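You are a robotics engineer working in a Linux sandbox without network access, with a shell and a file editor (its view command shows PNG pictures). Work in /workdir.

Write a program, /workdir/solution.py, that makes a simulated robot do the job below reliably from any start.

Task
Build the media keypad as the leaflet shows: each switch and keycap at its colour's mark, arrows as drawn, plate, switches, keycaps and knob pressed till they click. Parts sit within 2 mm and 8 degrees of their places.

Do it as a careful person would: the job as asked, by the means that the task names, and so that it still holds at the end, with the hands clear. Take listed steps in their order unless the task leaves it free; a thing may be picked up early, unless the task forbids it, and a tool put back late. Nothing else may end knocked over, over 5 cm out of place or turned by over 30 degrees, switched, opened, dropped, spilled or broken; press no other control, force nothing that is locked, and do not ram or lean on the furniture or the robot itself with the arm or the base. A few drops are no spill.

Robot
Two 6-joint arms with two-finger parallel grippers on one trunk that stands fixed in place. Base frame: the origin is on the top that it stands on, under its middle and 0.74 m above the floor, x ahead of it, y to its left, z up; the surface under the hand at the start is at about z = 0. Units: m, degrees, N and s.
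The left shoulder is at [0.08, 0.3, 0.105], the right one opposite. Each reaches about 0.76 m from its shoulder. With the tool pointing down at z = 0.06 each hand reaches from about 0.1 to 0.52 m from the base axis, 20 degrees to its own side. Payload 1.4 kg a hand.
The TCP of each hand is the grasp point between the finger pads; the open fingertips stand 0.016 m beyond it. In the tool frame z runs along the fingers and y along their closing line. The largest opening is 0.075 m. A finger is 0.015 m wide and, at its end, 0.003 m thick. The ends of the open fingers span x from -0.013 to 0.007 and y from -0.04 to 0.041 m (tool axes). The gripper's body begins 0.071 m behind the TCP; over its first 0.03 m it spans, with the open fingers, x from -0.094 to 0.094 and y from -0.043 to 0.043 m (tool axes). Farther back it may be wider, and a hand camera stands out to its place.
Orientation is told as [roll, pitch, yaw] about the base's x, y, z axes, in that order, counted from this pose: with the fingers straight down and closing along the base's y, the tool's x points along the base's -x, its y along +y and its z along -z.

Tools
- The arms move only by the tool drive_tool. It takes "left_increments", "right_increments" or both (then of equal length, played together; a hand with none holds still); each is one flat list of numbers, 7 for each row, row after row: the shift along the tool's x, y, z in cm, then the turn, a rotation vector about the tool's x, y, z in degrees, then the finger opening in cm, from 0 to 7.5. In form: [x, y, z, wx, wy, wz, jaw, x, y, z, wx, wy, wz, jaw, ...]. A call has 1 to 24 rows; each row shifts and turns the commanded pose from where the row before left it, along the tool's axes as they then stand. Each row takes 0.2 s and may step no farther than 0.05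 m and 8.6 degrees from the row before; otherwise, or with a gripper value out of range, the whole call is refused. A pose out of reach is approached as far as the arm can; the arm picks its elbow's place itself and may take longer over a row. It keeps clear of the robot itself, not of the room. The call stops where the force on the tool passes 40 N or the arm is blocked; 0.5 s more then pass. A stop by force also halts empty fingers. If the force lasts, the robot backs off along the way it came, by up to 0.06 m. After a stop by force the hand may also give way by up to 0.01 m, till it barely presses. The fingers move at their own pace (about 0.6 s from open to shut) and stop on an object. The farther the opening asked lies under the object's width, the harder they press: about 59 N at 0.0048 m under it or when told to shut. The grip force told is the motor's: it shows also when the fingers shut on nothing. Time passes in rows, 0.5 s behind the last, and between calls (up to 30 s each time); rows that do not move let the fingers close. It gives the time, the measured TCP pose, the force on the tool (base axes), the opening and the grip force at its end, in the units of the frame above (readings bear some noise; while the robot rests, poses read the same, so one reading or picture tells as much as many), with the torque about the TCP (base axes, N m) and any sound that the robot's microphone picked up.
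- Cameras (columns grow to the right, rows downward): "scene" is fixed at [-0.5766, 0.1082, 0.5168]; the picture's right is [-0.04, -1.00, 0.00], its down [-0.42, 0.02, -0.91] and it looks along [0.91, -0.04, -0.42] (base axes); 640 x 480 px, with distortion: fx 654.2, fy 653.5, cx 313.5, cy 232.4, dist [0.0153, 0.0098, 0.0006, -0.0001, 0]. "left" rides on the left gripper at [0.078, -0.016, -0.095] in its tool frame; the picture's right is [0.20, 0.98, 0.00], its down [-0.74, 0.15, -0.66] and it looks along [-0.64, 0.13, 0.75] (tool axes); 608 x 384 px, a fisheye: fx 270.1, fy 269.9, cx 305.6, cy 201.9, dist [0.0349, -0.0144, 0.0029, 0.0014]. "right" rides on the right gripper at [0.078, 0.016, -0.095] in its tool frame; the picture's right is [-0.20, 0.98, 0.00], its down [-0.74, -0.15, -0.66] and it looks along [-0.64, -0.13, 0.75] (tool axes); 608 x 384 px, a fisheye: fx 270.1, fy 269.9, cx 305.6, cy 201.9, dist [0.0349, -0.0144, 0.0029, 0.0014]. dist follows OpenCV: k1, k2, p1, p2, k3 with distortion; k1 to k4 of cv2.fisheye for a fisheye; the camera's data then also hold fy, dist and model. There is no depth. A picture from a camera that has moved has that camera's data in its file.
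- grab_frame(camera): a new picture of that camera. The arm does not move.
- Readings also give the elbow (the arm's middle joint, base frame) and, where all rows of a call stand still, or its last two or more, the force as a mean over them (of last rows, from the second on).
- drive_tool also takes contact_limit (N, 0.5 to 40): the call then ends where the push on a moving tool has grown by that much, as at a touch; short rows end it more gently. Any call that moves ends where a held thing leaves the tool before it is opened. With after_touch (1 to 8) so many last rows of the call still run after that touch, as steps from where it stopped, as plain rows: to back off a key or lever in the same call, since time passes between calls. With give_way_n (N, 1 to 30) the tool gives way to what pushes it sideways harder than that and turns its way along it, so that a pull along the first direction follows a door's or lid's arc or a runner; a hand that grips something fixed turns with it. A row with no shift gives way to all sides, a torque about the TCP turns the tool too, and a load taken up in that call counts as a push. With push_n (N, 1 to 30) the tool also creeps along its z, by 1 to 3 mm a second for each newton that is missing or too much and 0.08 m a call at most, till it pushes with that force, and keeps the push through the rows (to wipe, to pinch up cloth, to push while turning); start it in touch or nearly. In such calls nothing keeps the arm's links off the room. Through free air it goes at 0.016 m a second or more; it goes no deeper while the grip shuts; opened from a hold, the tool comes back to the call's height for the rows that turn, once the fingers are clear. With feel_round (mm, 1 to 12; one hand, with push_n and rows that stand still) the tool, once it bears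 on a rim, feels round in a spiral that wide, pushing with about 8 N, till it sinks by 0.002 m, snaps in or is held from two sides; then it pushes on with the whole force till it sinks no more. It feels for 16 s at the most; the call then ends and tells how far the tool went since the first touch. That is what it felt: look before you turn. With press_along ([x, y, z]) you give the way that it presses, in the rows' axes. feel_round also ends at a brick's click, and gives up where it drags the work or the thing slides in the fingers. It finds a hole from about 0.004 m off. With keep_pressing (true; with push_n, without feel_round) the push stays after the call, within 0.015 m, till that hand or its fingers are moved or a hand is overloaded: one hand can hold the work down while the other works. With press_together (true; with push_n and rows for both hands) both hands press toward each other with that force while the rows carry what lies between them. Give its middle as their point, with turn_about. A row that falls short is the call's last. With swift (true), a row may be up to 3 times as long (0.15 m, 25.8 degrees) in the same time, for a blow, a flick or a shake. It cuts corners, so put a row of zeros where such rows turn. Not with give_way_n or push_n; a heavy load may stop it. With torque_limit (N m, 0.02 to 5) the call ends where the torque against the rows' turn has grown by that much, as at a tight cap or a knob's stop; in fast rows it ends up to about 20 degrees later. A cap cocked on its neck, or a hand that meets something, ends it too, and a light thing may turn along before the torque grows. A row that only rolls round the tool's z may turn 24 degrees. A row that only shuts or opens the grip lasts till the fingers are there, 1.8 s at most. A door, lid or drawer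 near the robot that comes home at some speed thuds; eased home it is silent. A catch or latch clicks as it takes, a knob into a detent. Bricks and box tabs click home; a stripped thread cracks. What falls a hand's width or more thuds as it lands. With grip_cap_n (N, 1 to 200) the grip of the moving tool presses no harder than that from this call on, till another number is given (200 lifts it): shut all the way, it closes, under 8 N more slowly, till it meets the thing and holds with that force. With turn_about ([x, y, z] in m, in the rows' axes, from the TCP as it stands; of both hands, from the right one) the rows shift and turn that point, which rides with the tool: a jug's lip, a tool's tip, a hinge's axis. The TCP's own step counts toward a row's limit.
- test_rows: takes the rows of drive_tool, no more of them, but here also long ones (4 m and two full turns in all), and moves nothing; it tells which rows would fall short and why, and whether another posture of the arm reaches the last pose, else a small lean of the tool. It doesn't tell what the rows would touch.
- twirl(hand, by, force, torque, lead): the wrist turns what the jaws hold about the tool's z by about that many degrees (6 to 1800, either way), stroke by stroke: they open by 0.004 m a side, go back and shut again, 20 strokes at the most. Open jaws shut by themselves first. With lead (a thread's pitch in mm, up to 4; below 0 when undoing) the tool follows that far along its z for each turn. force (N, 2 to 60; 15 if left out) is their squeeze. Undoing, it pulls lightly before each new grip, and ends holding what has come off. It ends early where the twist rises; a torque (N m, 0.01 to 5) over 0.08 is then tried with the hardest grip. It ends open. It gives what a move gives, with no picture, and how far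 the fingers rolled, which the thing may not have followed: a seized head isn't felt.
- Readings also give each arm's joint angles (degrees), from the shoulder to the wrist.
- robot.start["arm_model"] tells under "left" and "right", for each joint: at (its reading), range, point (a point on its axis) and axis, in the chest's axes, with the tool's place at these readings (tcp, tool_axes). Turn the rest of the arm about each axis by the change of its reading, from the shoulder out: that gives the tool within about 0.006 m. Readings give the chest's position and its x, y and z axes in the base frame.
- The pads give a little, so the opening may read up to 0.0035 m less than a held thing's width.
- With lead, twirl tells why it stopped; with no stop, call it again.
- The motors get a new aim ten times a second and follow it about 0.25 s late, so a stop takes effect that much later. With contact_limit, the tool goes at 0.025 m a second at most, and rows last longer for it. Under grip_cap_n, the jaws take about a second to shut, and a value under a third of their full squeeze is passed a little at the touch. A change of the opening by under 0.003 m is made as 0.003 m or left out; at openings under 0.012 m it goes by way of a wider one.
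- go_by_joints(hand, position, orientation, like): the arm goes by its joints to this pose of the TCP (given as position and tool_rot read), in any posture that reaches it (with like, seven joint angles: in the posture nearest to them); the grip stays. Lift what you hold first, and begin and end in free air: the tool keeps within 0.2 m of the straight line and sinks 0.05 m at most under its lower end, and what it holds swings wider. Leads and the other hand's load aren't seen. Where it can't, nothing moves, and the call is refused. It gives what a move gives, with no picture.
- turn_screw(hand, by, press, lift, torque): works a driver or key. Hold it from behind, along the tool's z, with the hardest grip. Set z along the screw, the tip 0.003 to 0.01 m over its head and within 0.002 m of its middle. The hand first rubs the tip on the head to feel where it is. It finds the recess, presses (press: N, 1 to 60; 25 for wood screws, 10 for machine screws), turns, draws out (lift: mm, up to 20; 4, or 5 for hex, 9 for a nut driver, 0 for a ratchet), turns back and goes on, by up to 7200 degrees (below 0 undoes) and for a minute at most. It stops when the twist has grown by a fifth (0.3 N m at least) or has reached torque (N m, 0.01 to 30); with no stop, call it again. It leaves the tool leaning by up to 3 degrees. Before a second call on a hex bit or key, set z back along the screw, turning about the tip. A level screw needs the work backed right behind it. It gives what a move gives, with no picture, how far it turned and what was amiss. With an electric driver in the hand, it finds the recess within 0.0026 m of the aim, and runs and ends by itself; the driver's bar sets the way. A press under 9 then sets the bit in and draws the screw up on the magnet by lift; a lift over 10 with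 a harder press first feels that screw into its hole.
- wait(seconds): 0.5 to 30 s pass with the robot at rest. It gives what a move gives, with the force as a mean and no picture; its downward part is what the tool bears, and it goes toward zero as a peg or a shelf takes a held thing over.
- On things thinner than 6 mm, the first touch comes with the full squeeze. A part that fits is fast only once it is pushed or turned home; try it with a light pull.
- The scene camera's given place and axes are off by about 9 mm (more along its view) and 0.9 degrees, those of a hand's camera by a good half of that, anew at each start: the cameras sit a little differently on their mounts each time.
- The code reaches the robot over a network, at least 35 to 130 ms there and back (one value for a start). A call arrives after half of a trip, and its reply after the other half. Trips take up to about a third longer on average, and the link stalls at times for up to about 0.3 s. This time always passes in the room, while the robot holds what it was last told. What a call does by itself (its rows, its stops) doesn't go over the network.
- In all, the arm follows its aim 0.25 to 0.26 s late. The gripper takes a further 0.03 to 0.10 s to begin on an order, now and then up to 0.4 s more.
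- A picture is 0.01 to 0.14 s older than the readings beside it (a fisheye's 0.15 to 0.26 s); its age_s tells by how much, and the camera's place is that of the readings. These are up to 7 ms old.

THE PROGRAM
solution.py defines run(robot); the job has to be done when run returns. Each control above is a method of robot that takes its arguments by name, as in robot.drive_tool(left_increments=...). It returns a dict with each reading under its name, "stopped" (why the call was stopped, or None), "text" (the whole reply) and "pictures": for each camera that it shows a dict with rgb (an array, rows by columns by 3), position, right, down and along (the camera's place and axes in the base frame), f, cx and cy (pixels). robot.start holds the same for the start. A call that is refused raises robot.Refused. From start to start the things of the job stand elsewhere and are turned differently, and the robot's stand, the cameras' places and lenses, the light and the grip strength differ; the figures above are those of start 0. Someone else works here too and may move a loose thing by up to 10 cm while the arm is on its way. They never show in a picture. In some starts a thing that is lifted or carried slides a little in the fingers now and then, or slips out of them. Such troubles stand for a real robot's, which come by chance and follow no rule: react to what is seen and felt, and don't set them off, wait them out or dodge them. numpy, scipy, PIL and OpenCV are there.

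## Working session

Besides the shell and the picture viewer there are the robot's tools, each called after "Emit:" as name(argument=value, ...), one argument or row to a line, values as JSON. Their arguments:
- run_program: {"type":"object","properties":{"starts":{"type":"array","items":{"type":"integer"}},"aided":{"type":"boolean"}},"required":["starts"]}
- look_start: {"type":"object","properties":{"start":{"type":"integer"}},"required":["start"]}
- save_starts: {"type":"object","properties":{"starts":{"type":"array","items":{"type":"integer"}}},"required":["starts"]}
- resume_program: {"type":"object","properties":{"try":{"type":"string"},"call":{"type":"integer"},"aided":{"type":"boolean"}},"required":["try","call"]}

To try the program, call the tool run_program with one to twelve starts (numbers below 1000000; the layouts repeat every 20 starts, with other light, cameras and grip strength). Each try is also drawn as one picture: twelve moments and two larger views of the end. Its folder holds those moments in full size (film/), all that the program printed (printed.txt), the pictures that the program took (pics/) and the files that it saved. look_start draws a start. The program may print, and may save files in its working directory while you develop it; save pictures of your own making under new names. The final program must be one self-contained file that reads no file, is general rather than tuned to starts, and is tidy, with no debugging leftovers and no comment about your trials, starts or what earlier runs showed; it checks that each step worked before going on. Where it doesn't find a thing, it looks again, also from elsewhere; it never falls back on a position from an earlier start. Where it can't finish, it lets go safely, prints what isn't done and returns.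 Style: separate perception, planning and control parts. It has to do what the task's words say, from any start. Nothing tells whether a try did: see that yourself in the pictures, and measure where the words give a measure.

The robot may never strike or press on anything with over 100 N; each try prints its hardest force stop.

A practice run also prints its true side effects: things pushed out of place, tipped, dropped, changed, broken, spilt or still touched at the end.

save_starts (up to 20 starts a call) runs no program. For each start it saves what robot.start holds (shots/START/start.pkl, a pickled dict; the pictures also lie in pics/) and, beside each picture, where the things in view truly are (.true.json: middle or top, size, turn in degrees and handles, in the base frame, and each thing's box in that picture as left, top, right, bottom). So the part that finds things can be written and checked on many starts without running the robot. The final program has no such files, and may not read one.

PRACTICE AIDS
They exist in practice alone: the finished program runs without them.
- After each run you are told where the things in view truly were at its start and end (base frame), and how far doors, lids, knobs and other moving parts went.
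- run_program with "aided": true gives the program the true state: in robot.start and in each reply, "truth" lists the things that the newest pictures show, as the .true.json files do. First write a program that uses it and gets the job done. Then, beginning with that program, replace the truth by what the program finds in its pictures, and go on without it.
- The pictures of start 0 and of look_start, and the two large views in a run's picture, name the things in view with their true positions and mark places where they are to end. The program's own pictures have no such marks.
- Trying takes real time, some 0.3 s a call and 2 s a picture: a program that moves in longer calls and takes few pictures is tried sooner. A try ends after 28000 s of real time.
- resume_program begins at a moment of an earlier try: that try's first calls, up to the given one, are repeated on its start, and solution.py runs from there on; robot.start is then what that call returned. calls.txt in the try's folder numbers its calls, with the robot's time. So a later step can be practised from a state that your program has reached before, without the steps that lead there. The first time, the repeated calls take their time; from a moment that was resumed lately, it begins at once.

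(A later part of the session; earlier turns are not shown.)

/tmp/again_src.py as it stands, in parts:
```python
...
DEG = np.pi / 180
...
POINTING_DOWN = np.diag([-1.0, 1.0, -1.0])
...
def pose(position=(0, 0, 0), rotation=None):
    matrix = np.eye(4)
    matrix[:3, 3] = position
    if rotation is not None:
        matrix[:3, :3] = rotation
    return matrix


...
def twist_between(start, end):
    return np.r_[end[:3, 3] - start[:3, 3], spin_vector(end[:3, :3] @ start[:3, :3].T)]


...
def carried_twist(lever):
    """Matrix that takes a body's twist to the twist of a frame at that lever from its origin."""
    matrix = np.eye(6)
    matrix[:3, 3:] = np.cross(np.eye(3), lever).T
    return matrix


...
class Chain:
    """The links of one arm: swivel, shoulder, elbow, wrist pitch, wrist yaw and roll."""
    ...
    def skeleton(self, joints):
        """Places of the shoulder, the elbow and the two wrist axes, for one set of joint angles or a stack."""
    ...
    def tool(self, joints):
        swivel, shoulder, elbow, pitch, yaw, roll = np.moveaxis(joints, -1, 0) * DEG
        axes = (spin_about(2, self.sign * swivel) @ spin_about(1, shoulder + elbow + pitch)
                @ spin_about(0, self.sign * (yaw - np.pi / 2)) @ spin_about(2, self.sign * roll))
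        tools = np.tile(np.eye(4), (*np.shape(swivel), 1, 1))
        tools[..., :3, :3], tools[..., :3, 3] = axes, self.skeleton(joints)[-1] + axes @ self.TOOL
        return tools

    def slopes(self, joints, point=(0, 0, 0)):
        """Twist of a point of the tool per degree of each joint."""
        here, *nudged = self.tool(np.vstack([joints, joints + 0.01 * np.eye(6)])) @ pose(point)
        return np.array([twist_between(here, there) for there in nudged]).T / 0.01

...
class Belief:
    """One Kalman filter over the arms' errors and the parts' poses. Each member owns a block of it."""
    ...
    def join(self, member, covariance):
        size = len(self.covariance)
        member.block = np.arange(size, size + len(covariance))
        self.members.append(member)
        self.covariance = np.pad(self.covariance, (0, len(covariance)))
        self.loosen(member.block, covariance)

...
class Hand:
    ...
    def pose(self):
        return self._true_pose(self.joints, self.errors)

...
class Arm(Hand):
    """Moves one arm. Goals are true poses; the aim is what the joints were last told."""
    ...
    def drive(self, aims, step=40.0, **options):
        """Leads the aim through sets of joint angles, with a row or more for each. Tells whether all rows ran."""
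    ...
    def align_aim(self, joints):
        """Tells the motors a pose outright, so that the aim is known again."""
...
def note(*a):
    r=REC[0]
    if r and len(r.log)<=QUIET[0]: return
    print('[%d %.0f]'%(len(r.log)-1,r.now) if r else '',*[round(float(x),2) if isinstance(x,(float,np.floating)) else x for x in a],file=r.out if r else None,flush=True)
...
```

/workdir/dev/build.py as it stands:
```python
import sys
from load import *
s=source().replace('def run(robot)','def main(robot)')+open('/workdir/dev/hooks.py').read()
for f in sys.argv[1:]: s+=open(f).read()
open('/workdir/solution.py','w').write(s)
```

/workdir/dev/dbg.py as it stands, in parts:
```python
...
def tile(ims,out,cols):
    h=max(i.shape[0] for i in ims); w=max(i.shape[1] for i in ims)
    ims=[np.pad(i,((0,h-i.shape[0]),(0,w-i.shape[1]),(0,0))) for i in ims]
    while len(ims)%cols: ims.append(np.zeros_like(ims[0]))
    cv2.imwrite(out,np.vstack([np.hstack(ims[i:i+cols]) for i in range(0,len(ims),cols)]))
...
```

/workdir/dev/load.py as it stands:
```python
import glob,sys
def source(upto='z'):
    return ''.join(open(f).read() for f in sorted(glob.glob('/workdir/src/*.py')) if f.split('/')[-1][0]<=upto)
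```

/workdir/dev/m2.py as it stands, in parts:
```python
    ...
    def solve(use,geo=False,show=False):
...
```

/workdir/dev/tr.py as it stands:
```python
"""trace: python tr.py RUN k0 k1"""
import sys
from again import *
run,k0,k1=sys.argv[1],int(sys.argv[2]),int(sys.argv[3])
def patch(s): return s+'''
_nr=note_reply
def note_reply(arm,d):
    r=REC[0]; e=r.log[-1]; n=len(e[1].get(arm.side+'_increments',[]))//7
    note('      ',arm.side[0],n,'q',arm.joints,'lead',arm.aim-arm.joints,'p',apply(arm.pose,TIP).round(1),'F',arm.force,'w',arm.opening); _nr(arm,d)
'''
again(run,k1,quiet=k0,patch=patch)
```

```bash
cd /workdir/dev; cat > b4.py <<'E'
import pickle,sys
from load import *
exec(source('b'))
np.set_printoptions(suppress=True,linewidth=200,precision=2)
LAG=np.array([0.2, 0.7, 0.55, 0.3, 0.28, 0.3])
segs=[]
for run in sys.argv[1:]:
  L=pickle.load(open(f'/workdir/runs/{run}/rec.pkl','rb'))
  for side in ('left','right'):
    D=[d for d in pickle.load(open(f'/tmp/data_{run}.pkl','rb')) if d[1]==side]; c=Chain(side)
    for i,(k,_,name,n,q,aim,F,T,p,st) in enumerate(D):
        if name=='go_by_joints':
            kw=L[k][1]; want=pose(np.array(kw['position'])*1000,Rotation.from_euler('xyz',kw['orientation'],degrees=True).as_matrix()@POINTING_DOWN)
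            segs.append(dict(run=run,side=side,k=k,c=c,want=want,got=c.tool(q),obs=[],text=L[k][2]['text'])); continue
        if st: segs.append(dict(run=run,side=side,k=k,c=c,want=c.tool(q),got=c.tool(q),obs=[],text='stop')); continue
        if i<2 or n!=1 or D[i-1][3]<2 or p[2]<40 or D[i-1][9]: continue
        s=np.sign(D[i-1][4]-D[i-2][4])*(abs(D[i-1][4]-D[i-2][4])>1.5)
        segs[-1]['obs'].append((q,aim,s))
# joint regression: lead = -dq(E) + s*(a + b*load)
def loads(c,q):
    sh,el,wr,w2=c.skeleton(q); t=c.tool(q)[:3,3]; m=(w2+t)/2; r=lambda p:np.linalg.norm((p-c.foot)[:2])
    return np.array([0,abs(r(m)+.5*r(el)-1.5*r(sh))/600,abs(r(m)-r(el))/300,abs(r(m)-r(wr))/100,0,0])
segs=[s for s in segs if len(s['obs'])>=5]; A=[];b=[];J=[]
for i,S in enumerate(segs):
    for q,aim,s in S['obs']:
        M=np.linalg.inv(S['c'].slopes(aim))@carried_twist(S['c'].tool(aim)[:3,3]-S['want'][:3,3]); ld=loads(S['c'],q)
        for j in np.flatnonzero(s):
            row=np.zeros(12+6*len(segs)); row[j]=s[j]; row[6+j]=s[j]*ld[j]; row[12+6*i:18+6*i]=-M[j]; A.append(row); b.append(aim[j]-q[j]); J.append(j)
A=np.array(A);b=np.array(b);J=np.array(J); P=np.r_[np.ones(12)*1e-3,np.tile([1/9]*3+[1/(1*DEG)**2]*3,len(segs))]*0.03
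x=np.linalg.solve(A.T@A+np.diag(P),A.T@b); C=np.linalg.inv(A.T@A+np.diag(P))*0.02; r=b-A@x
print('lag',x[:6],x[6:12],'res',np.array([r[J==j].std() for j in range(6)]))
f=lambda t:np.r_[t[:3],t[3:]/DEG]
for i,S in enumerate(segs): print(S['run'],S['side'],S['k'],len(S['obs']),'E',f(x[12+6*i:18+6*i]),'sd',f(np.sqrt(np.diag(C))[12+6*i:18+6*i]),'\n     got-want',f(twist_between(S['want'],S['got'])),S['text'][:0])
E
python b4.py 016_start4 016_start7 016_start10; python - <<'E'
import pickle
L=pickle.load(open('/workdir/runs/016_start7/rec.pkl','rb')); print(L[48][1]); print(L[48][2]['text'][:1500])
E
```

```text
lag [0.16 0.07 0.32 0.18 0.23 0.3 ] [0.   0.71 0.11 0.27 0.   0.  ] res [0.15 0.21 0.29 0.25 0.2  0.17]
016_start4 left 1 7 E [-0.33 -0.27 -0.87  0.02  0.17  0.04] sd [0.31 0.48 0.43 0.11 0.1  0.08] 
     got-want [-0.44  0.   -5.43 -0.09  0.92  0.1 ] 
016_start4 left 51 67 E [-0.46  0.13 -0.86  0.04  0.11  0.02] sd [0.1  0.15 0.13 0.03 0.03 0.03] 
     got-want [ 0.22  0.69  0.5  -0.07  0.17 -0.09] 
016_start4 right 2 7 E [-0.11 -0.51 -0.04 -0.53  0.01  0.05] sd [0.3  0.42 0.47 0.08 0.1  0.07] 
     got-want [-0.39  0.56 -6.38  0.1   0.79  0.17] 
016_start7 left 1 6 E [-0.02 -0.25 -0.54  0.07  0.04  0.07] sd [0.35 0.57 0.5  0.16 0.11 0.08] 
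     got-want [-0.25 -0.62 -6.91 -0.28  1.33  0.02] 
016_start7 left 48 24 E [ 0.44 -0.13 -0.29 -0.01  0.    0.07] sd [0.18 0.14 0.15 0.04 0.04 0.04] 
     got-want [-0.88 -1.06 -0.26 -0.13 -0.01  0.05] 
016_start7 right 2 25 E [-0.6   0.18 -0.28 -0.31  0.08  0.17] sd [0.14 0.22 0.21 0.04 0.04 0.04] 
     got-want [-0.2   1.03 -5.9   0.07  1.1   0.28] 
016_start10 left 1 6 E [ 0.69 -0.77  0.12 -0.11 -0.08 -0.08] sd [0.29 0.49 0.46 0.11 0.09 0.08] 
     got-want [ 0.11 -0.41 -6.19 -0.18  1.08  0.01] 
016_start10 left 36 70 E [-0.37  0.22 -0.27  0.08  0.08  0.05] sd [0.11 0.1  0.07 0.02 0.03 0.03] 
     got-want [-0.8   0.31 -0.55 -0.13  0.21  0.01] 
016_start10 right 2 23 E [-0.24  0.38 -0.31  0.01  0.02 -0.03] sd [0.15 0.22 0.2  0.04 0.04 0.04] 
     got-want [-0.49  0.54 -6.52  0.11  0.9   0.23] 
016_start10 right 301 37 E [-0.44  0.   -0.33 -0.01  0.11  0.  ] sd [0.14 0.13 0.1  0.04 0.04 0.04] 
     got-want [-0.23 -0.01  0.06 -0.07  0.07  0.24] 
{'hand': 'left', 'position': [0.21, 0.407, 0.093], 'orientation': [1.0, -0.0, 45.0]}
time: 73.3
left_position: [0.2091, 0.4059, 0.0928]
left_tool_rot: [0.9, 0.1, 45.1]
left_contact_force: [-0.6, -0.7, -0.5]
left_torque: [0.03, -0.03, 0.0]
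left_grip_width: 0.0749
left_gripper_force: 0.0
left_joint angles: [-36.6, -9.3, 0.0, 120.5, 69.0, 90.9, 8.4]
left_elbow: [0.042, 0.2859, 0.3659]
right_position: [0.2058, -0.3009, 0.1487]
right_tool_rot: [-0.4, -3.4, -0.1]
right_contact_force: [-0.5, 0.8, 0.0]
right_torque: [-0.02, -0.02, -0.01]
right_grip_width: 0.0749
right_gripper_force: 0.0
right_joint angles: [0.0, -20.8, 0.0, 115.5, 81.8, 90.4, 0.1]
right_elbow: [-0.0138, -0.3002, 0.3521]
chest position: [0.0002, -0.0001, 0.1049]
chest axes: [[1.0, 0.0, 0.0], [0.0, 1.0, 0.0], [0.0, 0.0, 1.0]]
```

```bash
cd /workdir/dev; cat > b5.py <<'E'
import pickle,sys
from load import *
exec(source('b'))
np.set_printoptions(suppress=True,linewidth=200,precision=1)
D=[d for d in pickle.load(open(f'/tmp/data_{sys.argv[1]}.pkl','rb')) if d[1]==sys.argv[2]]; c=Chain(sys.argv[2])
def lag(q):
    sh,el,wr,w2=c.skeleton(q); t=c.tool(q)[:3,3]; m=(w2+t)/2; r=lambda p:np.linalg.norm((p-c.foot)[:2])
    return np.array([.16,.07+.71*abs(r(m)+.5*r(el)-1.5*r(sh))/600,.32+.11*abs(r(m)-r(el))/300,.18+.27*abs(r(m)-r(wr))/100,.23,.3])
for i,(k,side,name,n,q,aim,F,T,p,st) in enumerate(D):
    if name=='go_by_joints' or st: print(k,'SYNC',q.round(),aim-q); continue
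    if i<2 or n!=1 or D[i-1][3]<2 or p[2]<20: continue
    s=np.sign(D[i-1][4]-D[i-2][4])*(abs(D[i-1][4]-D[i-2][4])>1.0)
    b=(aim-q-lag(q)*s); w=c.slopes(q)@b
    print(k,'q',q.round(),'bias',' '.join('%5.1f'%v if t else '    .' for v,t in zip(b,s)))
E
python b5.py 016_start7 left; python b5.py 016_start7 right
```

```text
1 SYNC [ 1. 24. 74. 84. 90.  1.] [-0.1  0.7  1.9 -4.  -0.2 -0.1]
5 q [  0.  -0.  95.  84.  90. -75.] bias     .  -0.0  -0.3     .     .  -0.3
8 q [20. 20. 75. 76. 90.  0.] bias  -0.0  -0.2   0.1  -0.0     .  -0.0
11 q [ 40.  -0.  95.  84.  90. 100.] bias  -0.0  -0.1  -0.1  -0.1     .  -0.1
14 q [ 70.  -0.  95.  84.  90. -40.] bias  -0.1     .     .     .     .  -0.1
17 q [  0. -21. 115.  82.  90.   0.] bias  -0.1   0.1  -0.1   0.1     .  -0.4
35 q [-37.  -8. 128.  60.  91.   8.] bias  -0.1  -0.1  -0.1   0.1     .  -0.1
38 q [-37.  -6. 131.  56.  91.   9.] bias     .  -0.2   0.1   0.0     .     .
45 SYNC [-37.  -8. 128.  59.  91.   8.] [-0.1 -0.9 -1.7  1.9 -0.1 -0.1]
46 q [-37.  -8. 128.  59.  91.   8.] bias     .   0.3   0.4  -0.2     .     .
48 SYNC [-37.  -9. 120.  69.  91.   8.] [-0.3 -0.9 -0.2 -0.1 -0.1 -0. ]
50 q [-47. -14. 115.  78.  91. -49.] bias  -0.1   0.0   0.0  -0.2     .  -0.2
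53 q [-20. -20. 120.  79.  90. -22.] bias  -0.0   0.2  -0.2   0.0     .   0.1
56 q [-59. -12. 114.  77.  91. -31.] bias   0.1  -0.1  -0.1   0.3     .   0.3
59 q [-83. -34. 127.  86.  91.   5.] bias  -0.2   0.4  -0.1  -0.4     .  -0.5
63 q [  0.  -3.  97.  79.  89. -77.] bias   0.0  -0.1  -0.1     .     .   0.0
66 q [ 24.  17.  77.  71.  96. -12.] bias  -0.1  -0.0   0.1  -0.0   0.2  -0.2
69 q [48. -3. 98. 76. 97. 83.] bias   0.1  -0.1  -0.1  -0.1   0.0  -0.0
72 q [ 77.  -0.  99.  77.  97. -48.] bias   0.1  -0.1     .  -0.1     .   0.0
75 q [  0. -24. 117.  78.  86.  -6.] bias  -0.3   0.1   0.2     .  -0.3  -0.1
96 q [-34. -17. 134.  68. 105. 103.] bias   0.3  -0.1  -0.0  -0.1   0.3   0.2
99 q [-33. -16. 138.  62. 105. 103.] bias     .  -0.0  -0.2   0.2     .     .
110 q [-33. -17. 133.  68. 105. 103.] bias     .  -0.5   0.0   0.2     .     .
114 q [ 35.  42.  57.  68.  82. -31.] bias   0.0  -0.1   0.0  -0.3   0.3  -0.2
118 q [ 41.  34.  77.  55.  83. -24.] bias     .     .  -0.1  -0.0     .     .
122 q [ 41.  35.  76.  55.  83. -24.] bias     .     .     .     .     .     .
131 q [ 41.  36.  77.  55.  84. -24.] bias     .     .     .     .     .     .
134 q [ 41.  35.  69.  63.  84. -24.] bias     .     .  -0.2   0.2     .     .
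137 q [ -7.  11. 103.  70. 105. 104.] bias   0.0  -0.3   0.2  -0.5   0.1  -0.0
141 q [ -7.  13. 107.  65. 105. 103.] bias     .  -0.1   0.2  -0.3     .     .
153 q [ -7.  12. 103.  70. 105. 103.] bias     .  -0.5   0.1  -0.2     .     .
156 q [ 50.  44.  55.  66.  86. -16.] bias  -0.1   0.2  -0.9   0.8  -0.1   0.0
160 q [ 44.  50.  52.  64.  84. -21.] bias     .     .  -2.0   1.1     .     .
175 q [ 44.  52.  39.  75.  85. -22.] bias     .  -0.2   0.1   0.0     .     .
178 q [ 52.   7. 109.  63.  89.  51.] bias   0.1  -0.3  -0.2   0.4   0.1   0.3
181 q [28. 37. 68. 76. 90. 26.] bias   0.2  -0.4   0.6  -0.4     .   0.1
314 q [ 25.   4. 123.  21.  69.  15.] bias   0.4  -0.4   0.7  -0.4   0.0   0.2
332 q [ 21.   4. 125.  17.  63.  14.] bias   0.0  -0.4  -0.2   0.5  -0.1  -0.3
335 q [ 45.  51.  42.  59.  80. -19.] bias   0.1  -1.1   1.8  -1.1   0.2   0.0
339 q [ 44.  51.  51.  50.  82. -15.] bias     .     .   0.6  -0.3     .     .
352 q [ 44.  50.  51.  49.  82. -15.] bias     .  -0.2  -0.9   0.5     .     .
365 q [ 44.  50.  51.  49.  82. -15.] bias     .  -0.5   0.2   0.6     .     .
378 q [ 44.  50.  52.  49.  82. -15.] bias     .  -0.7   0.6   0.7     .     .
393 q [ 44.  50.  50.  50.  82. -15.] bias     .     .   1.2  -0.9     .     .
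405 q [ 48. -33. 143.  38.  83.  -9.] bias  -0.2   0.3  -0.3   0.4  -0.2  -0.2
2 SYNC [ 1. 24. 73. 85. 90.  0.] [-0.2  1.7  0.9 -3.2 -0.2 -0. ]
20 q [ -0.   0.  95.  84.  90. -75.] bias     .   0.1  -0.1  -0.1     .   0.1
23 q [20. 20. 75. 76. 90.  0.] bias  -0.0   0.2  -0.0  -0.2     .  -0.1
26 q [ 40.  -0.  95.  84.  90. 100.] bias   0.1  -0.0  -0.3   0.3     .   0.1
29 q [ 70.   0.  95.  84.  90. -40.] bias   0.1     .     .     .     .  -0.2
32 q [  0. -21. 115.  82.  90.   0.] bias  -0.1   0.3  -0.2   0.1     .  -0.1
79 q [  6.  -3.  97.  84.  99. -73.] bias  -0.2   0.1  -0.2  -0.0  -0.3   0.1
82 q [24. 17. 79. 75. 87. -8.] bias  -0.0   0.2  -0.5   0.1  -0.1   0.2
85 q [ 50.  -3.  97.  77.  96. 112.] bias  -0.2  -0.1  -0.1  -0.4   0.1   0.0
88 q [ 75.  -4.  99.  79.  94. -41.] bias  -0.3     .  -0.4  -0.2   0.1  -0.2
92 q [  5. -25. 119.  77.  93. -15.] bias  -0.7   0.4  -0.0  -0.2  -0.4  -0.3
185 q [51. 51. 43. 69. 92.  6.] bias  -0.3   0.2  -0.8   0.8  -0.0  -0.2
188 q [51. 47. 57. 59. 92.  6.] bias     .   0.0  -0.9   0.3     .     .
197 q [52. 46. 53. 63. 93.  6.] bias     .     .  -0.7   0.3     .     .
200 q [ 43.  10. 108.  50.  95.  14.] bias  -0.3  -0.2  -0.0  -0.4  -0.1   0.3
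207 q [ 43.   9. 108.  51.  95.  14.] bias     .  -0.2  -0.3  -0.1     .     .
210 q [ 33.   5. 114.  56.  90.  96.] bias  -0.5   0.1  -0.4  -0.3  -0.5  -0.1
213 q [ 32.   8. 116.  52.  89.  95.] bias     .   0.6  -0.7   0.1  -0.4     .
217 q [33. 20. 93. 65. 91. 33.] bias  -0.2   0.1  -0.3   0.0  -0.4   0.1
220 q [38. 24. 88. 67. 91.  8.] bias  -0.3  -0.2   0.1  -0.4     .  -0.1
223 q [41. 39. 65. 75. 90. 41.] bias  -0.2   0.2  -0.8   0.2     .   0.1
226 q [ 43.   9. 108.  58.  80. -76.] bias  -0.3  -0.2  -0.4   0.1  -0.3   0.2
239 q [ 41.  10. 107.  60.  77. -77.] bias     .  -0.0  -0.6   0.2     .     .
242 q [  74.   17.  104.   56.  109. -105.] bias  -0.2   0.2   0.4  -0.2   0.1   0.1
249 q [  75.   17.  104.   57.  109. -104.] bias     .  -0.1  -0.6   0.2     .     .
253 q [51. 20. 96. 58. 87. 50.] bias  -0.3     .  -0.6     .  -0.2   0.3
256 q [ 51.  19. 102.  51.  87.  53.] bias     .     .  -0.2  -0.2     .   0.2
264 q [ 51.  16. 100.  54.  86.  54.] bias     .   0.1  -0.6   0.2     .     .
267 q [23. 36. 69. 75. 91. 88.] bias  -0.3  -0.1  -0.1  -0.1  -0.2   0.1
271 q [22. 36. 76. 68. 91. 88.] bias     .     .  -0.5   0.1     .     .
282 q [23. 36. 76. 67. 91. 88.] bias     .     .     .     .     .     .
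294 SYNC [24. 53. 47. 87. 94. 84.] [ 0.3  4.  -6.6  0.5  0.2  1.2]
295 q [24. 53. 47. 87. 94. 84.] bias  -0.2  -0.7   0.4  -0.2  -0.2     .
297 SYNC [24. 59. 29. 82. 94. 84.] [ 0.1  3.7 -8.3  6.4 -0.1 -0. ]
300 q [ 56.  28.  85.  53.  86. -97.] bias   0.3     .   0.4  -0.2   0.2   0.0
307 q [ 57.  23.  92.  47.  89. -96.] bias     .  -0.4   0.3  -0.1     .     .
310 q [53. 46. 51. 71. 91. -0.] bias  -0.1  -0.0  -0.2   0.2  -0.1   0.0
```

```bash
cd /workdir/dev; python - <<'E'
import pickle,numpy as np
np.set_printoptions(suppress=True,linewidth=200,precision=2)
L=pickle.load(open('/workdir/runs/016_start7/rec.pkl','rb'))
for k,side,name,n,q,aim,F,T,p,st in pickle.load(open('/tmp/data_016_start7.pkl','rb')):
    if 155<=k<=175 or 350<=k<=358: print(k,n,'q',q,'aim',aim[1:4],'lead',(aim-q)[1:4],'F',F,'T',T, round(L[k][2]['time'],1))
for k in (343,344): print(np.reshape(L[k][1]['left_increments'],(-1,7)))
E
```

```text
155 24 q [ 50.33  44.25  54.53  65.86  85.97 -15.49] aim [45.23 53.32 66.21] lead [ 0.97 -1.2   0.36] F [ 2.3 -3.4  1.8] T [0.06 0.02 0.05] 229.1
156 1 q [ 50.5   44.32  54.63  65.61  85.9  -15.5 ] aim [45.23 53.32 66.21] lead [ 0.9  -1.31  0.6 ] F [ 1.1  0.  -0.4] T [ 0.03 -0.04  0.03] 229.9
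158 8 q [ 44.28  49.32  49.22  66.81  84.69 -21.39] aim [50.72 47.1  68.02] lead [ 1.41 -2.12  1.22] F [-4.4  4.3 -2.3] T [ 0.03 -0.06  0.04] 232.7
159 2 q [ 44.05  49.58  52.29  63.91  84.5  -21.38] aim [50.49 51.74 64.23] lead [ 0.91 -0.55  0.32] F [-0.2  0.2  0.6] T [ 0.04 -0.02  0.01] 233.7
160 1 q [ 43.96  49.67  51.86  64.29  84.32 -21.42] aim [50.53 50.27 65.17] lead [ 0.86 -1.59  0.88] F [-1.7  1.6 -0.8] T [ 0.02 -0.03  0.01] 234.6
161 1 q [ 43.95  49.67  51.86  64.29  84.37 -21.41] aim [50.53 50.27 65.17] lead [ 0.86 -1.59  0.88] F [-0.7  1.4 -0.8] T [ 0.06 -0.02  0.03] 235.4
163 3 q [ 44.01  49.6   52.11  63.71  84.32 -21.41] aim [49.67 51.86 63.86] lead [ 0.07 -0.25  0.15] F [-0.5  0.7 -0.2] T [-0.02  0.01  0.03] 236.8
164 3 q [ 43.99  49.59  52.1   64.02  84.12 -21.39] aim [49.6  52.11 63.86] lead [ 0.01  0.   -0.16] F [-0.5 -1.1  0.2] T [ 0.01 -0.01  0.01] 238.1
165 3 q [ 44.03  49.62  52.11  63.89  84.17 -21.38] aim [49.59 52.1  63.86] lead [-0.04 -0.   -0.03] F [-0.3  0.6 -0.8] T [ 0.03 -0.01  0.  ] 239.3
166 8 q [ 44.05  50.36  51.89  63.91  84.19 -21.49] aim [51.44 52.11 63.89] lead [ 1.08  0.22 -0.01] F [-3.   3.2  0.3] T [-0.14 -0.09 -0.02] 241.5
167 3 q [ 44.05  50.44  51.99  63.85  84.17 -21.49] aim [53.07 53.51 64.75] lead [2.63 1.52 0.9 ] F [-0.4  0.1  6.3] T [-0.13 -0.25  0.  ] 242.7
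168 3 q [ 44.15  50.61  51.92  63.92  84.41 -21.5 ] aim [54.44 54.39 65.13] lead [3.82 2.47 1.21] F [-1.  -0.5 11.6] T [-0.08 -0.32 -0.04] 243.9
169 3 q [ 44.17  50.81  51.82  64.01  84.61 -21.6 ] aim [55.86 55.06 65.57] lead [5.05 3.24 1.55] F [-2.2  2.2 12.9] T [-0.12 -0.35  0.01] 245.1
170 3 q [ 44.3   50.84  52.14  63.81  84.79 -21.59] aim [57.32 55.67 65.98] lead [6.47 3.53 2.16] F [-0.1 -1.6 18.4] T [0.15 0.01 0.02] 246.3
171 4 q [ 44.34  50.58  51.88  63.89  84.89 -21.5 ] aim [50.84 52.14 63.81] lead [ 0.27  0.25 -0.08] F [-2.8  3.   0. ] T [ 0.   -0.11 -0.01] 247.8
172 1 q [ 44.32  50.55  51.87  63.89  84.9  -21.51] aim [50.58 51.88 63.89] lead [ 0.03  0.01 -0.  ] F [ 0.7 -0.6  0.2] T [ 0.   -0.05  0.02] 248.6
173 1 q [ 44.31  50.55  51.88  63.9   84.9  -21.51] aim [50.58 51.88 63.89] lead [ 0.03  0.01 -0.01] F [ 0.3 -1.4  0.9] T [0.01 0.02 0.  ] 249.7
174 5 q [ 44.31  52.31  39.61  74.42  84.86 -21.57] aim [52.98 38.97 74.8 ] lead [ 0.68 -0.64  0.38] F [-5.2  5.  -1.7] T [-0.07 -0.04  0.01] 251.3
175 1 q [ 44.22  52.46  39.3   74.53  84.89 -21.6 ] aim [52.98 38.97 74.8 ] lead [ 0.52 -0.32  0.27] F [-2.8  2.5 -1.3] T [-0.03 -0.02 -0.02] 252.1
350 12 q [ 43.6   53.78  45.58  49.89  81.8  -14.8 ] aim [54.7  45.54 49.97] lead [ 0.92 -0.05  0.07] F [-3.8  2.3  1.5] T [ 0.   -0.04  0.02] 482.5
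351 2 q [ 43.77  50.27  51.61  48.42  82.32 -14.68] aim [49.11 52.22 48.56] lead [-1.15  0.62  0.13] F [ 4.6 -4.5  1. ] T [ 0.01  0.02 -0.01] 483.5
352 1 q [ 43.8   50.1   51.19  49.39  82.22 -14.69] aim [49.13 50.77 49.5 ] lead [-0.97 -0.42  0.11] F [ 4.6 -4.3 -0.3] T [0.02 0.01 0.02] 484.4
353 1 q [ 43.83  50.12  51.2   49.39  82.29 -14.69] aim [49.13 50.77 49.5 ] lead [-0.99 -0.44  0.12] F [ 2.5 -2.1 -0.6] T [-0.02  0.02 -0.01] 485.2
355 3 q [ 43.74  50.16  51.48  48.79  81.47 -14.7 ] aim [50.12 51.2  49.11] lead [-0.04 -0.28  0.31] F [-0.5  0.9  0.5] T [ 0.   -0.03  0.01] 486.8
356 3 q [ 43.8   50.2   51.23  49.73  81.9  -14.68] aim [50.16 51.48 49.11] lead [-0.04  0.25 -0.62] F [-1.8  1.4  0.1] T [ 0.03  0.02 -0.02] 488.0
357 3 q [ 43.77  50.2   51.19  49.    81.69 -14.69] aim [50.2  51.23 49.11] lead [0.   0.04 0.1 ] F [-2.5  2.   0.5] T [ 0.01  0.02 -0.03] 489.2
358 3 q [ 43.7   50.35  50.68  49.65  81.68 -14.7 ] aim [50.2  51.19 49.11] lead [-0.14  0.51 -0.54] F [-1.5  0.9 -0.3] T [ 0.02 -0.04 -0.02] 490.5
[[-0.75  0.49 -0.16 -1.25 -1.43  0.14  0.  ]
 [ 0.35 -0.34 -0.06  1.05  0.79 -0.14  0.  ]
 [ 0.   -0.   -0.   -0.   -0.    0.    0.  ]]
[[-0.91  0.08 -0.06  0.07 -1.83  0.25  0.  ]
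 [ 0.46  0.03 -0.09 -0.27  1.13 -0.15  0.  ]
 [-0.   -0.    0.    0.   -0.    0.    0.  ]]
```

```bash
cd /workdir/dev; cat > e11.py <<'E'

def main(robot):
    b=Belief(); arm=Arm(robot,b,'left'); arm.align_aim(arm.joints+(0,-2,-2,4,0,0))
    for q0 in ([45,40,50,70,82,-15.],[45,10,100,60,82,-15.]):
        q0=np.array(q0); arm.drive([q0]); arm.drive([q0])
        def go(tag,aims):
            arm.drive(aims); note(tag,'aim',(arm.aim-q0)[1:4],'q',(arm.joints-q0)[1:4],'F',arm.force)
        go('start',[q0])
        for name,d in (('rad',[0,-.25,.5,-.25,0,0]),('elb',[0,0,.3,0,0,0]),('wri',[0,0,0,.3,0,0])):
            for k in [1,2,3,4,5,6,5,4,3,2,1,0,-1,-2,-3,-4,-5,-6,-5,-4,-3,-2,-1,0]: go(name,[q0+k*np.array(d)]*2)
        for a in (1,1,-1,-1,2,2,-2,-2,1,-1): go('pulse%d'%a,[q0+(0,0,0,a,0,0),q0,q0])
        for k in range(3):
            for d in ([0,-3,8,-5,0,0],[0,3,-8,5,0,0],[0,-8,0,0,0,0],[0,0,0,-10,0,0]):
                arm.drive([q0+d]); go('back%s'%d,[q0,q0])
E
python build.py e11.py
```

```text
(no output)
```

Emit:
run_program(
  starts=[4],
  aided=true,
)

```text
start 4: the program ran to its end; ended at 230 s after 219 calls; force stops 0; side effects: none; picture: runs/017_start4/film.png
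truly, at the start (base frame, m): keypad case middle [0.385, 0.205, 0.012], turned 134.0 degrees; circuit board middle [0.335, 0.335, 0.01], turned -175.0 degrees; switch plate middle [0.358, 0.474, 0.016], turned -76.0 degrees; red key switch middle [0.358, 0.08, 0.009], turned -97.0 degrees; yellow key switch middle [0.188, 0.248, 0.009], turned -153.0 degrees; green key switch middle [0.393, 0.008, 0.009], turned -172.0 degrees; blue key switch middle [0.296, 0.041, 0.014], turned -89.0 degrees; purple key switch middle [0.297, 0.007, 0.014], turned -89.0 degrees; red keycap middle [0.161, 0.194, 0.006], turned 107.0 degrees; yellow keycap middle [0.175, -0.03, 0.006], turned -123.0 degrees; green keycap middle [0.097, 0.145, 0.006], turned 100.0 degrees; blue keycap middle [0.121, 0.05, 0.006], turned -105.0 degrees; purple keycap middle [0.275, 0.15, 0.006], turned 51.0 degrees; volume knob middle [0.428, 0.07, 0.008], turned 34.0 degrees; plate rest middle [0.358, 0.474, 0.007], turned -76.0 degrees; leaflet middle [0.626, 0.204, 0.133], turned -88.0 degrees
truly, at the end (base frame, m): keypad case middle [0.385, 0.205, 0.012], turned 134.0 degrees; circuit board middle [0.335, 0.335, 0.01], turned -175.0 degrees; switch plate middle [0.358, 0.474, 0.016], turned -76.0 degrees; red key switch middle [0.358, 0.08, 0.009], turned -97.0 degrees; yellow key switch middle [0.188, 0.248, 0.009], turned -153.0 degrees; green key switch middle [0.393, 0.008, 0.009], turned -172.0 degrees; blue key switch middle [0.296, 0.041, 0.014], turned -89.0 degrees; purple key switch middle [0.297, 0.007, 0.014], turned -89.0 degrees; red keycap middle [0.161, 0.194, 0.006], turned 107.0 degrees; yellow keycap middle [0.175, -0.03, 0.006], turned -123.0 degrees; green keycap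 middle [0.097, 0.145, 0.006], turned 100.0 degrees; blue keycap middle [0.121, 0.05, 0.006], turned -105.0 degrees; purple keycap middle [0.275, 0.15, 0.006], turned 51.0 degrees; volume knob middle [0.428, 0.07, 0.008], turned 34.0 degrees; switch holder middle [0.297, 0.007, 0.004], turned -89.0 degrees; computer mouse middle [0.64, -0.156, 0.019], turned -75.0 degrees
cpu 1 calls 220
```

```bash
cd /workdir; sed 's/^\[[0-9 ]*\] //; s/ F .*//; s/  */ /g' runs/017_start4/notes.txt | awk 'NR<=95' | paste - - | cut -c1-170; echo; sed 's/^\[[0-9 ]*\] //; s/ F .*//; s/  */ /g' runs/017_start4/notes.txt | awk 'NR>95 && (NR<=120 || NR>168)' | paste - - | cut -c1-170
```

```text
start aim [0. 0. 0.] q [-0.2 -0.29 0.71]	rad aim [-0.25 0.5 -0.25] q [-0.2 -0.29 0.71]
rad aim [-0.5 1. -0.5] q [-0.33 0.56 -0.13]	rad aim [-0.75 1.5 -0.75] q [-0.33 0.62 -0.16]
rad aim [-1. 2. -1.] q [-0.38 1.48 -0.52]	rad aim [-1.25 2.5 -1.25] q [-0.43 2. -0.79]
rad aim [-1.5 3. -1.5] q [-0.79 2.78 -1.11]	rad aim [-1.25 2.5 -1.25] q [-0.75 2.69 -1.08]
rad aim [-1. 2. -1.] q [-0.75 2.69 -1.08]	rad aim [-0.75 1.5 -0.75] q [-0.69 1.92 -0.79]
rad aim [-0.5 1. -0.5] q [-0.62 1.72 -0.77]	rad aim [-0.25 0.5 -0.25] q [-0.59 1.11 -0.5 ]
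rad aim [0. 0. 0.] q [-0.59 1.1 -0.5 ]	rad aim [ 0.25 -0.5 0.25] q [-0.5 0.39 -0.21]
rad aim [ 0.5 -1. 0.5] q [-0.21 -0.19 0.01]	rad aim [ 0.75 -1.5 0.75] q [ 0.18 -1.08 0.43]
rad aim [ 1. -2. 1.] q [ 0.19 -1.09 0.42]	rad aim [ 1.25 -2.5 1.25] q [ 0.77 -2.31 1.01]
rad aim [ 1.5 -3. 1.5] q [ 0.78 -2.31 1. ]	rad aim [ 1.25 -2.5 1.25] q [ 0.78 -2.31 1. ]
rad aim [ 1. -2. 1.] q [ 0.72 -2.22 0.97]	rad aim [ 0.75 -1.5 0.75] q [ 0.72 -2.22 0.97]
rad aim [ 0.5 -1. 0.5] q [ 0.61 -1.72 0.78]	rad aim [ 0.25 -0.5 0.25] q [ 0.52 -0.38 0.31]
rad aim [0. 0. 0.] q [ 0.51 -0.37 0.32]	elb aim [0. 0.3 0. ] q [ 0.37 0.69 -0.2 ]
elb aim [0. 0.6 0. ] q [0.28 0.59 0.03]	elb aim [0. 0.9 0. ] q [ 0.17 1.56 -0.43]
elb aim [0. 1.2 0. ] q [0.32 0.82 0.5 ]	elb aim [0. 1.5 0. ] q [0.17 1.5 0.02]
elb aim [0. 1.8 0. ] q [0.19 1.6 0. ]	elb aim [0. 1.5 0. ] q [0.26 1.48 0.11]
elb aim [0. 1.2 0. ] q [ 0.2 1.58 -0.12]	elb aim [0. 0.9 0. ] q [0.23 0.9 0.24]
elb aim [0. 0.6 0. ] q [0.31 0.7 0.21]	elb aim [0. 0.3 0. ] q [0.23 0.45 0.19]
elb aim [0. 0. 0.] q [ 0.34 -0.18 0.4 ]	elb aim [ 0. -0.3 0. ] q [ 0.3 -0.17 0.15]
elb aim [ 0. -0.6 0. ] q [ 0.3 -0.49 0.21]	elb aim [ 0. -0.9 0. ] q [ 0.32 -0.51 0.08]
elb aim [ 0. -1.2 0. ] q [ 0.29 -1.12 -0.23]	elb aim [ 0. -1.5 0. ] q [ 0.3 -1.19 0.01]
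elb aim [ 0. -1.8 0. ] q [ 0.29 -1.99 0.03]	elb aim [ 0. -1.5 0. ] q [ 0.3 -1.68 -0.07]
elb aim [ 0. -1.2 0. ] q [ 0.24 -1.09 -0.15]	elb aim [ 0. -0.9 0. ] q [ 0.19 -0.68 -0.16]
elb aim [ 0. -0.6 0. ] q [ 0.16 -0.53 -0.21]	elb aim [ 0. -0.3 0. ] q [ 0.11 0.02 -0.09]
elb aim [0. 0. 0.] q [ 0.08 0.08 -0.11]	wri aim [0. 0. 0.3] q [ 0.05 0.49 -0.08]
wri aim [0. 0. 0.6] q [ 0.03 0.5 -0.01]	wri aim [0. 0. 0.9] q [0.06 0.43 0.65]
wri aim [0. 0. 1.2] q [0.05 0.47 0.7 ]	wri aim [0. 0. 1.5] q [0.02 0.72 0.91]
wri aim [0. 0. 1.8] q [0.02 0.7 1.09]	wri aim [0. 0. 1.5] q [0.06 0.63 1.14]
wri aim [0. 0. 1.2] q [-0. 0.08 1.19]	wri aim [0. 0. 0.9] q [ 0.1 -0.19 1.33]
wri aim [0. 0. 0.6] q [ 0.05 -0.06 0.57]	wri aim [0. 0. 0.3] q [ 0.11 -0.2 0.69]
wri aim [0. 0. 0.] q [ 0.06 -0.11 0.31]	wri aim [ 0. 0. -0.3] q [-0.04 0.67 -0.71]
wri aim [ 0. 0. -0.6] q [ 0.06 0.2 -0.56]	wri aim [ 0. 0. -0.9] q [-0.02 0.37 -1.11]
wri aim [ 0. 0. -1.2] q [ 0.07 0.17 -1.03]	wri aim [ 0. 0. -1.5] q [ 0.02 0.21 -1.42]
wri aim [ 0. 0. -1.8] q [-0.01 0.21 -1.59]	wri aim [ 0. 0. -1.5] q [ 0.05 -0.03 -1.31]
wri aim [ 0. 0. -1.2] q [-0.05 0.28 -1.48]	wri aim [ 0. 0. -0.9] q [ 0.02 -0. -0.81]
wri aim [ 0. 0. -0.6] q [-0.04 0.18 -0.89]	wri aim [ 0. 0. -0.3] q [ 0.09 0.16 -0.33]
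wri aim [0. 0. 0.] q [-0.01 0.29 -0.4 ]	pulse1 aim [0. 0. 0.] q [-0.01 0.48 -0.21]
pulse1 aim [0. 0. 0.] q [ 0.08 -0.23 0.39]	pulse-1 aim [0. 0. 0.] q [-0. -0.02 -0.03]
pulse-1 aim [0. 0. 0.] q [-0.1 0.79 -0.62]	pulse2 aim [0. 0. 0.] q [-0.01 0.07 0.07]
pulse2 aim [0. 0. 0.] q [-0.01 0.21 0.33]	pulse-2 aim [0. 0. 0.] q [ 0.1 -0.28 0.13]
pulse-2 aim [0. 0. 0.] q [ 0.27 -0.61 0.51]	pulse1 aim [0. 0. 0.] q [ 0.19 -0.28 0.55]
pulse-1 aim [0. 0. 0.] q [ 0.19 -0.22 0.07]	back[0, -3, 8, -5, 0, 0] aim [0. 0. 0.] q [-1.2 1.2 -0.69]
back[0, 3, -8, 5, 0, 0] aim [0. 0. 0.] q [ 0.91 -0.11 0.18]	back[0, -8, 0, 0, 0, 0] aim [0. 0. 0.] q [-0.52 -0.01 -0.09]
back[0, 0, 0, -10, 0, 0] aim [0. 0. 0.] q [-0.13 -0.1 0.04]	back[0, -3, 8, -5, 0, 0] aim [0. 0. 0.] q [-0.9 0.31 -0.28]
back[0, 3, -8, 5, 0, 0] aim [0. 0. 0.] q [ 1.28 -0.62 0.49]	back[0, -8, 0, 0, 0, 0] aim [0. 0. 0.] q [-0.89 0.26 -0.16]
back[0, 0, 0, -10, 0, 0] aim [0. 0. 0.] q [-0.11 -0.11 -0.59]	back[0, -3, 8, -5, 0, 0] aim [0. 0. 0.] q [-0.91 1. -0.78]
back[0, 3, -8, 5, 0, 0] aim [0. 0. 0.] q [ 0.64 0.17 -0.11]	back[0, -8, 0, 0, 0, 0] aim [0. 0. 0.] q [-0.71 0.34 -0.16]
back[0, 0, 0, -10, 0, 0] aim [0. 0. 0.] q [-0.21 -0.2 -0.2 ]	

start aim [0. 0. 0.] q [ 0.53 -0.4 0.18]	rad aim [-0.25 0.5 -0.25] q [ 0.33 0.11 -0.02]
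rad aim [-0.5 1. -0.5] q [ 0. 0.72 -0.2 ]	rad aim [-0.75 1.5 -0.75] q [-0.14 0.97 -0.31]
rad aim [-1. 2. -1.] q [-0.49 1.72 -0.71]	rad aim [-1.25 2.5 -1.25] q [-0.68 2.04 -0.76]
rad aim [-1.5 3. -1.5] q [-0.88 2.52 -1.08]	rad aim [-1.25 2.5 -1.25] q [-0.88 2.51 -1.08]
rad aim [-1. 2. -1.] q [-0.88 2.51 -1.08]	rad aim [-0.75 1.5 -0.75] q [-0.82 2.29 -1.02]
rad aim [-0.5 1. -0.5] q [-0.8 1.61 -0.9 ]	rad aim [-0.25 0.5 -0.25] q [-0.8 1.21 -0.6 ]
rad aim [0. 0. 0.] q [-0.6 0.69 -0.49]	rad aim [ 0.25 -0.5 0.25] q [-0.31 0.1 -0.1 ]
rad aim [ 0.5 -1. 0.5] q [-0.17 -0.29 0.06]	rad aim [ 0.75 -1.5 0.75] q [ 0.08 -0.91 0.33]
rad aim [ 1. -2. 1.] q [ 0.44 -1.31 0.44]	rad aim [ 1.25 -2.5 1.25] q [ 0.62 -1.69 0.71]
rad aim [ 1.5 -3. 1.5] q [ 0.95 -2.31 1.03]	rad aim [ 1.25 -2.5 1.25] q [ 0.92 -2.28 1.01]
rad aim [ 1. -2. 1.] q [ 0.91 -2.27 1.02]	rad aim [ 0.75 -1.5 0.75] q [ 0.9 -1.92 0.89]
rad aim [ 0.5 -1. 0.5] q [ 0.88 -1.28 0.72]	rad aim [ 0.25 -0.5 0.25] q [ 0.84 -0.9 0.45]
rad aim [0. 0. 0.] q [ 0.68 -0.41 0.29]	pulse1 aim [0. 0. 0.] q [ 0.12 0.18 -0.11]
pulse1 aim [0. 0. 0.] q [0.14 0.11 0.18]	pulse-1 aim [0. 0. 0.] q [ 0.13 0.14 -0.08]
pulse-1 aim [0. 0. 0.] q [ 0.13 0.14 -0.11]	pulse2 aim [0. 0. 0.] q [0.1 0.12 0.22]
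pulse2 aim [0. 0. 0.] q [0.11 0.09 0.51]	pulse-2 aim [0. 0. 0.] q [ 0.09 0.09 -0.19]
pulse-2 aim [0. 0. 0.] q [ 0.09 0.08 -0.2 ]	pulse1 aim [0. 0. 0.] q [0.11 0.06 0.28]
pulse-1 aim [0. 0. 0.] q [ 0.12 0.11 -0.32]	back[0, -3, 8, -5, 0, 0] aim [0. 0. 0.] q [-0.53 0.73 -0.54]
back[0, 3, -8, 5, 0, 0] aim [0. 0. 0.] q [ 0.42 0.28 -0.22]	back[0, -8, 0, 0, 0, 0] aim [0. 0. 0.] q [-0.57 0.21 -0.03]
back[0, 0, 0, -10, 0, 0] aim [0. 0. 0.] q [-0.42 0.18 -0.2 ]	back[0, -3, 8, -5, 0, 0] aim [0. 0. 0.] q [-0.81 0.75 -0.45]
back[0, 3, -8, 5, 0, 0] aim [0. 0. 0.] q [ 0.8 -0.39 0.21]	back[0, -8, 0, 0, 0, 0] aim [0. 0. 0.] q [-0.18 -0.33 0.17]
back[0, 0, 0, -10, 0, 0] aim [0. 0. 0.] q [-0.12 0.01 -0.49]	back[0, -3, 8, -5, 0, 0] aim [0. 0. 0.] q [-0.71 0.85 -0.65]
back[0, 3, -8, 5, 0, 0] aim [0. 0. 0.] q [ 0.77 -0.46 0.34]	back[0, -8, 0, 0, 0, 0] aim [0. 0. 0.] q [-0.27 -0.23 0.18]
back[0, 0, 0, -10, 0, 0] aim [0. 0. 0.] q [-0.14 -0.2 -0.08]	
```

```bash
cd /workdir/dev; export OMP_NUM_THREADS=1; python tr.py 016_start7 266 295 | cut -c1-200 | tail -n +3;  python again.py 016_start7 "[(268,'red key s'),(272,'red key s'),(283,'red key s'),(284,'red key s'),(285,'red key s'),(336,'red key s'),(341,'red key s')]" "half=(70,50),s=4,cols=3" | tail -3
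```

```text
[266 375]        r 16 q [22.53 35.61 68.62 74.92 90.78 87.81] lead [-0.42  0.49 -0.56  0.05  0.    0.4 ] p [ 431.  -101.2   61.3] F [-4.7 -2.3 -1.3] w 14.4
[267 376]        r 1 q [22.54 35.61 68.6  74.88 90.79 87.77] lead [-0.43  0.49 -0.54  0.08 -0.    0.44] p [ 431.2 -101.1   61.4] F [-3.  -1.  -1.2] w 14.4
[268 376]    fit red key switch len 111 sup 0.88 like 0.96 m 54.3
[268 376]    fit red key switch len 113 sup 0.92 like 0.94 m 47.8
[268 376]    fit keypad case len 1128 sup 0.94 like 1.00 m 2.1
[268 376]    fit red key switch len 120 sup 0.90 like 0.93 m 47.9
[269 377]        r 3 q [22.39 35.67 73.19 70.21 90.68 88.03] lead [-0.44  0.48 -0.08 -0.1  -0.36  0.44] p [ 430.8 -102.4   40.7] F [1.  0.3 1.5] w 14.4
[270 378]        r 2 q [22.31 35.72 75.61 67.51 90.68 88.04] lead [-0.41  0.87 -0.11 -0.1  -0.48  0.5 ] p [ 431.1 -103.    29.8] F [-0.3  0.1 -0.2] w 14.4
[271 379]        r 1 q [22.31 35.72 75.61 67.51 90.68 88.04] lead [-0.41  0.87 -0.11 -0.1  -0.48  0.5 ] p [ 431.1 -103.    29.8] F [0.3 1.  0.1] w 14.4
[272 379]    fit red key switch len 98 sup 0.82 like 0.97 m 42.6
[272 379]    fit red key switch len 99 sup 0.84 like 1.00 m 49.3
[272 379]    fit keypad case len 1068 sup 0.89 like 1.00 m 3.8
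[273 381]        r 3 q [22.52 35.68 75.61 67.44 90.71 88.  ] lead [-0.21  0.04  0.   -0.53 -0.04  0.04] p [ 431.4 -103.1   30.1] F [ 0.3 -0.7  1.3] w 14.4
[274 382]        r 3 q [22.61 35.56 75.79 66.82 90.61 87.89] lead [-0.09  0.11 -0.19  0.09  0.02  0.11] p [ 433.  -102.1   30.1] F [ 2.8  1.  -0.1] w 14.4
[275 383]        r 3 q [22.61 35.55 75.99 67.13 90.61 87.9 ] lead [-0.01  0.01 -0.2  -0.22 -0.   -0.  ] p [ 430.9 -103.    29.4] F [ 0.8 -0.2  0.6] w 14.4
[276 384]        r 3 q [22.63 35.57 76.3  66.62 90.6  87.7 ] lead [-0.01 -0.02 -0.31  0.29  0.01  0.2 ] p [ 431.3 -102.7   27.9] F [ 1.6  0.9 -0.4] w 14.4
[277 386]        r 3 q [22.66 35.54 76.4  66.64 90.63 88.38] lead [-0.03  0.03 -0.1   0.27 -0.03 -0.17] p [ 431.2 -102.5   27.6] F [-0.4 -0.1 -0.7] w 14.4
[278 387]        r 3 q [22.68 35.5  76.61 66.4  90.69 88.38] lead [-0.02  0.03 -0.22  0.51 -0.06 -0.01] p [ 431.2 -102.6   26.9] F [-0.1 -0.5 -0.7] w 14.4
[279 388]        r 3 q [22.71 35.51 76.62 66.4  90.78 88.33] lead [-0.03 -0.   -0.    0.51 -0.08  0.05] p [ 431.2 -102.6   26.8] F [ 0.  -0.1  0.2] w 14.4
[280 389]        r 3 q [22.7  35.43 76.73 66.31 90.72 88.33] lead [ 0.02  0.08 -0.11  0.59 -0.09  0.  ] p [ 431.  -102.6   26.9] F [ 0.6 -0.3  0.2] w 14.4
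[281 391]        r 5 q [22.71 35.49 76.78 66.09 90.72 88.3 ] lead [-0.01  1.45 -0.04  0.23 -0.    0.03] p [ 431.6 -102.3   26.2] F [ 0.6 -0.4  3.7] w 14.4
[281 391] TRY red key switch [0. 0.] False [ 0.5  1.5  3.2 -0.1  0.2 -0. ] F [ 0.6 -0.4  3.7]
[282 392]        r 1 q [22.63 35.71 75.51 67.49 90.61 88.  ] lead [-0.17  0.8  -0.89  0.3  -0.22 -0.02] p [ 431.3 -102.1   30.3] F [-2.9 -1.2 -0.6] w 14.4
[283 393]        r 1 q [22.59 35.79 75.42 67.51 90.68 88.02] lead [-0.12  0.72 -0.8   0.28 -0.29 -0.03] p [ 431.6 -102.1   30.1] F [-1.8 -1.7  0.6] w 14.4
[284 393]    fit red key switch len 108 sup 0.74 like 0.98 m 31.0
[284 393]    fit keypad case len 1094 sup 0.89 like 1.00 m 0.5
[285 394]        r 3 q [22.68 35.72 75.53 66.53 90.59 83.18] lead [-0.1   0.07 -0.12  0.07 -0.05  0.12] p [ 431.7 -102.2   30. ] F [ 0.9 -0.8  0.4] w 14.4
[286 395]        r 3 q [22.71 35.72 75.86 66.27 90.58 83.1 ] lead [-0.02  0.   -0.33  0.34  0.01  0.08] p [ 431.2 -102.4   28.6] F [-1.3 -0.9 -1.2] w 14.4
[287 397]        r 3 q [22.69 35.72 75.96 66.07 90.58 83.09] lead [ 0.02  0.   -0.1   0.53 -0.    0.01] p [ 431.6 -102.3   28.2] F [2.3 0.9 1. ] w 14.4
[288 398]        r 3 q [22.69 35.71 76.02 66.04 90.58 83.09] lead [ 0.    0.01 -0.06  0.57 -0.    0.01] p [ 431.4 -102.4   28. ] F [1.7 0.5 0.1] w 14.4
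[289 399]        r 3 q [22.7  35.65 76.17 65.93 90.61 83.09] lead [-0.02  0.06 -0.15  0.68 -0.03 -0.01] p [ 431.3 -102.5   27.8] F [ 0.2  0.6 -0.4] w 14.4
[290 400]        r 3 q [22.72 35.66 76.17 65.9  90.6  83.1 ] lead [-0.02 -0.01 -0.    0.71  0.01 -0.01] p [ 431.3 -102.3   27.7] F [0.3 0.3 0.4] w 14.4
[291 402]        r 3 q [22.72 35.68 76.18 65.91 90.61 83.1 ] lead [ 0.   -0.02 -0.01  0.69 -0.01  0.  ] p [ 431.2 -102.4   27.5] F [-0.2  0.2  0.4] w 14.4
[292 403]        r 3 q [22.73 35.67 76.18 65.91 90.6  83.1 ] lead [-0.01  0.01  0.01  0.69  0.   -0.  ] p [ 431.2 -102.3   27.6] F [ 0.4 -0.2  0.3] w 14.4
[293 404]        r 5 q [22.73 35.71 76.32 65.61 90.6  83.1 ] lead [ 0.    1.48 -0.14  0.31  0.    0.01] p [ 431.7 -102.    26.7] F [-0.9 -0.5  3.5] w 14.4
[293 404] TRY red key switch [0. 0.] False [  0.   -0.2   2.9 -14.3  -2.7   0.3] F [-0.9 -0.5  3.5]
[294 406]        r 2 q [24.02 52.57 47.27 87.49 93.69 84.02] lead [ 0.25  3.99 -6.62  0.51  0.22  1.16] p [445.7 -96.3  27.8] F [-1.3  0.4  0.4] w 14.4
[294 406] TEXT stopped in row 2 (right hand): the force on the tool passed its limit at 40 N (the readings are from after the stop); the commanded pose is now the measured one stops so far: 1, the har
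[295 406]        r 1 q [24.07 52.56 47.26 87.48 93.71 84.  ] lead [-0.05  0.01  0.01  0.   -0.02  0.02] p [445.6 -96.   27.9] F [-0.2 -0.5  0.5] w 14.4
Trying again: the right arm was stopped on its way.
[295 406] HITCH the right arm was stopped on its way
[295 406] leg red key switch right cost 12.52 0.0 tilt 13.68 to [340.  60.   0.] STOPOVER
cpu 26 calls 296
cpu 32 calls 342
no fit 283 red key s
no fit 285 red key s
```

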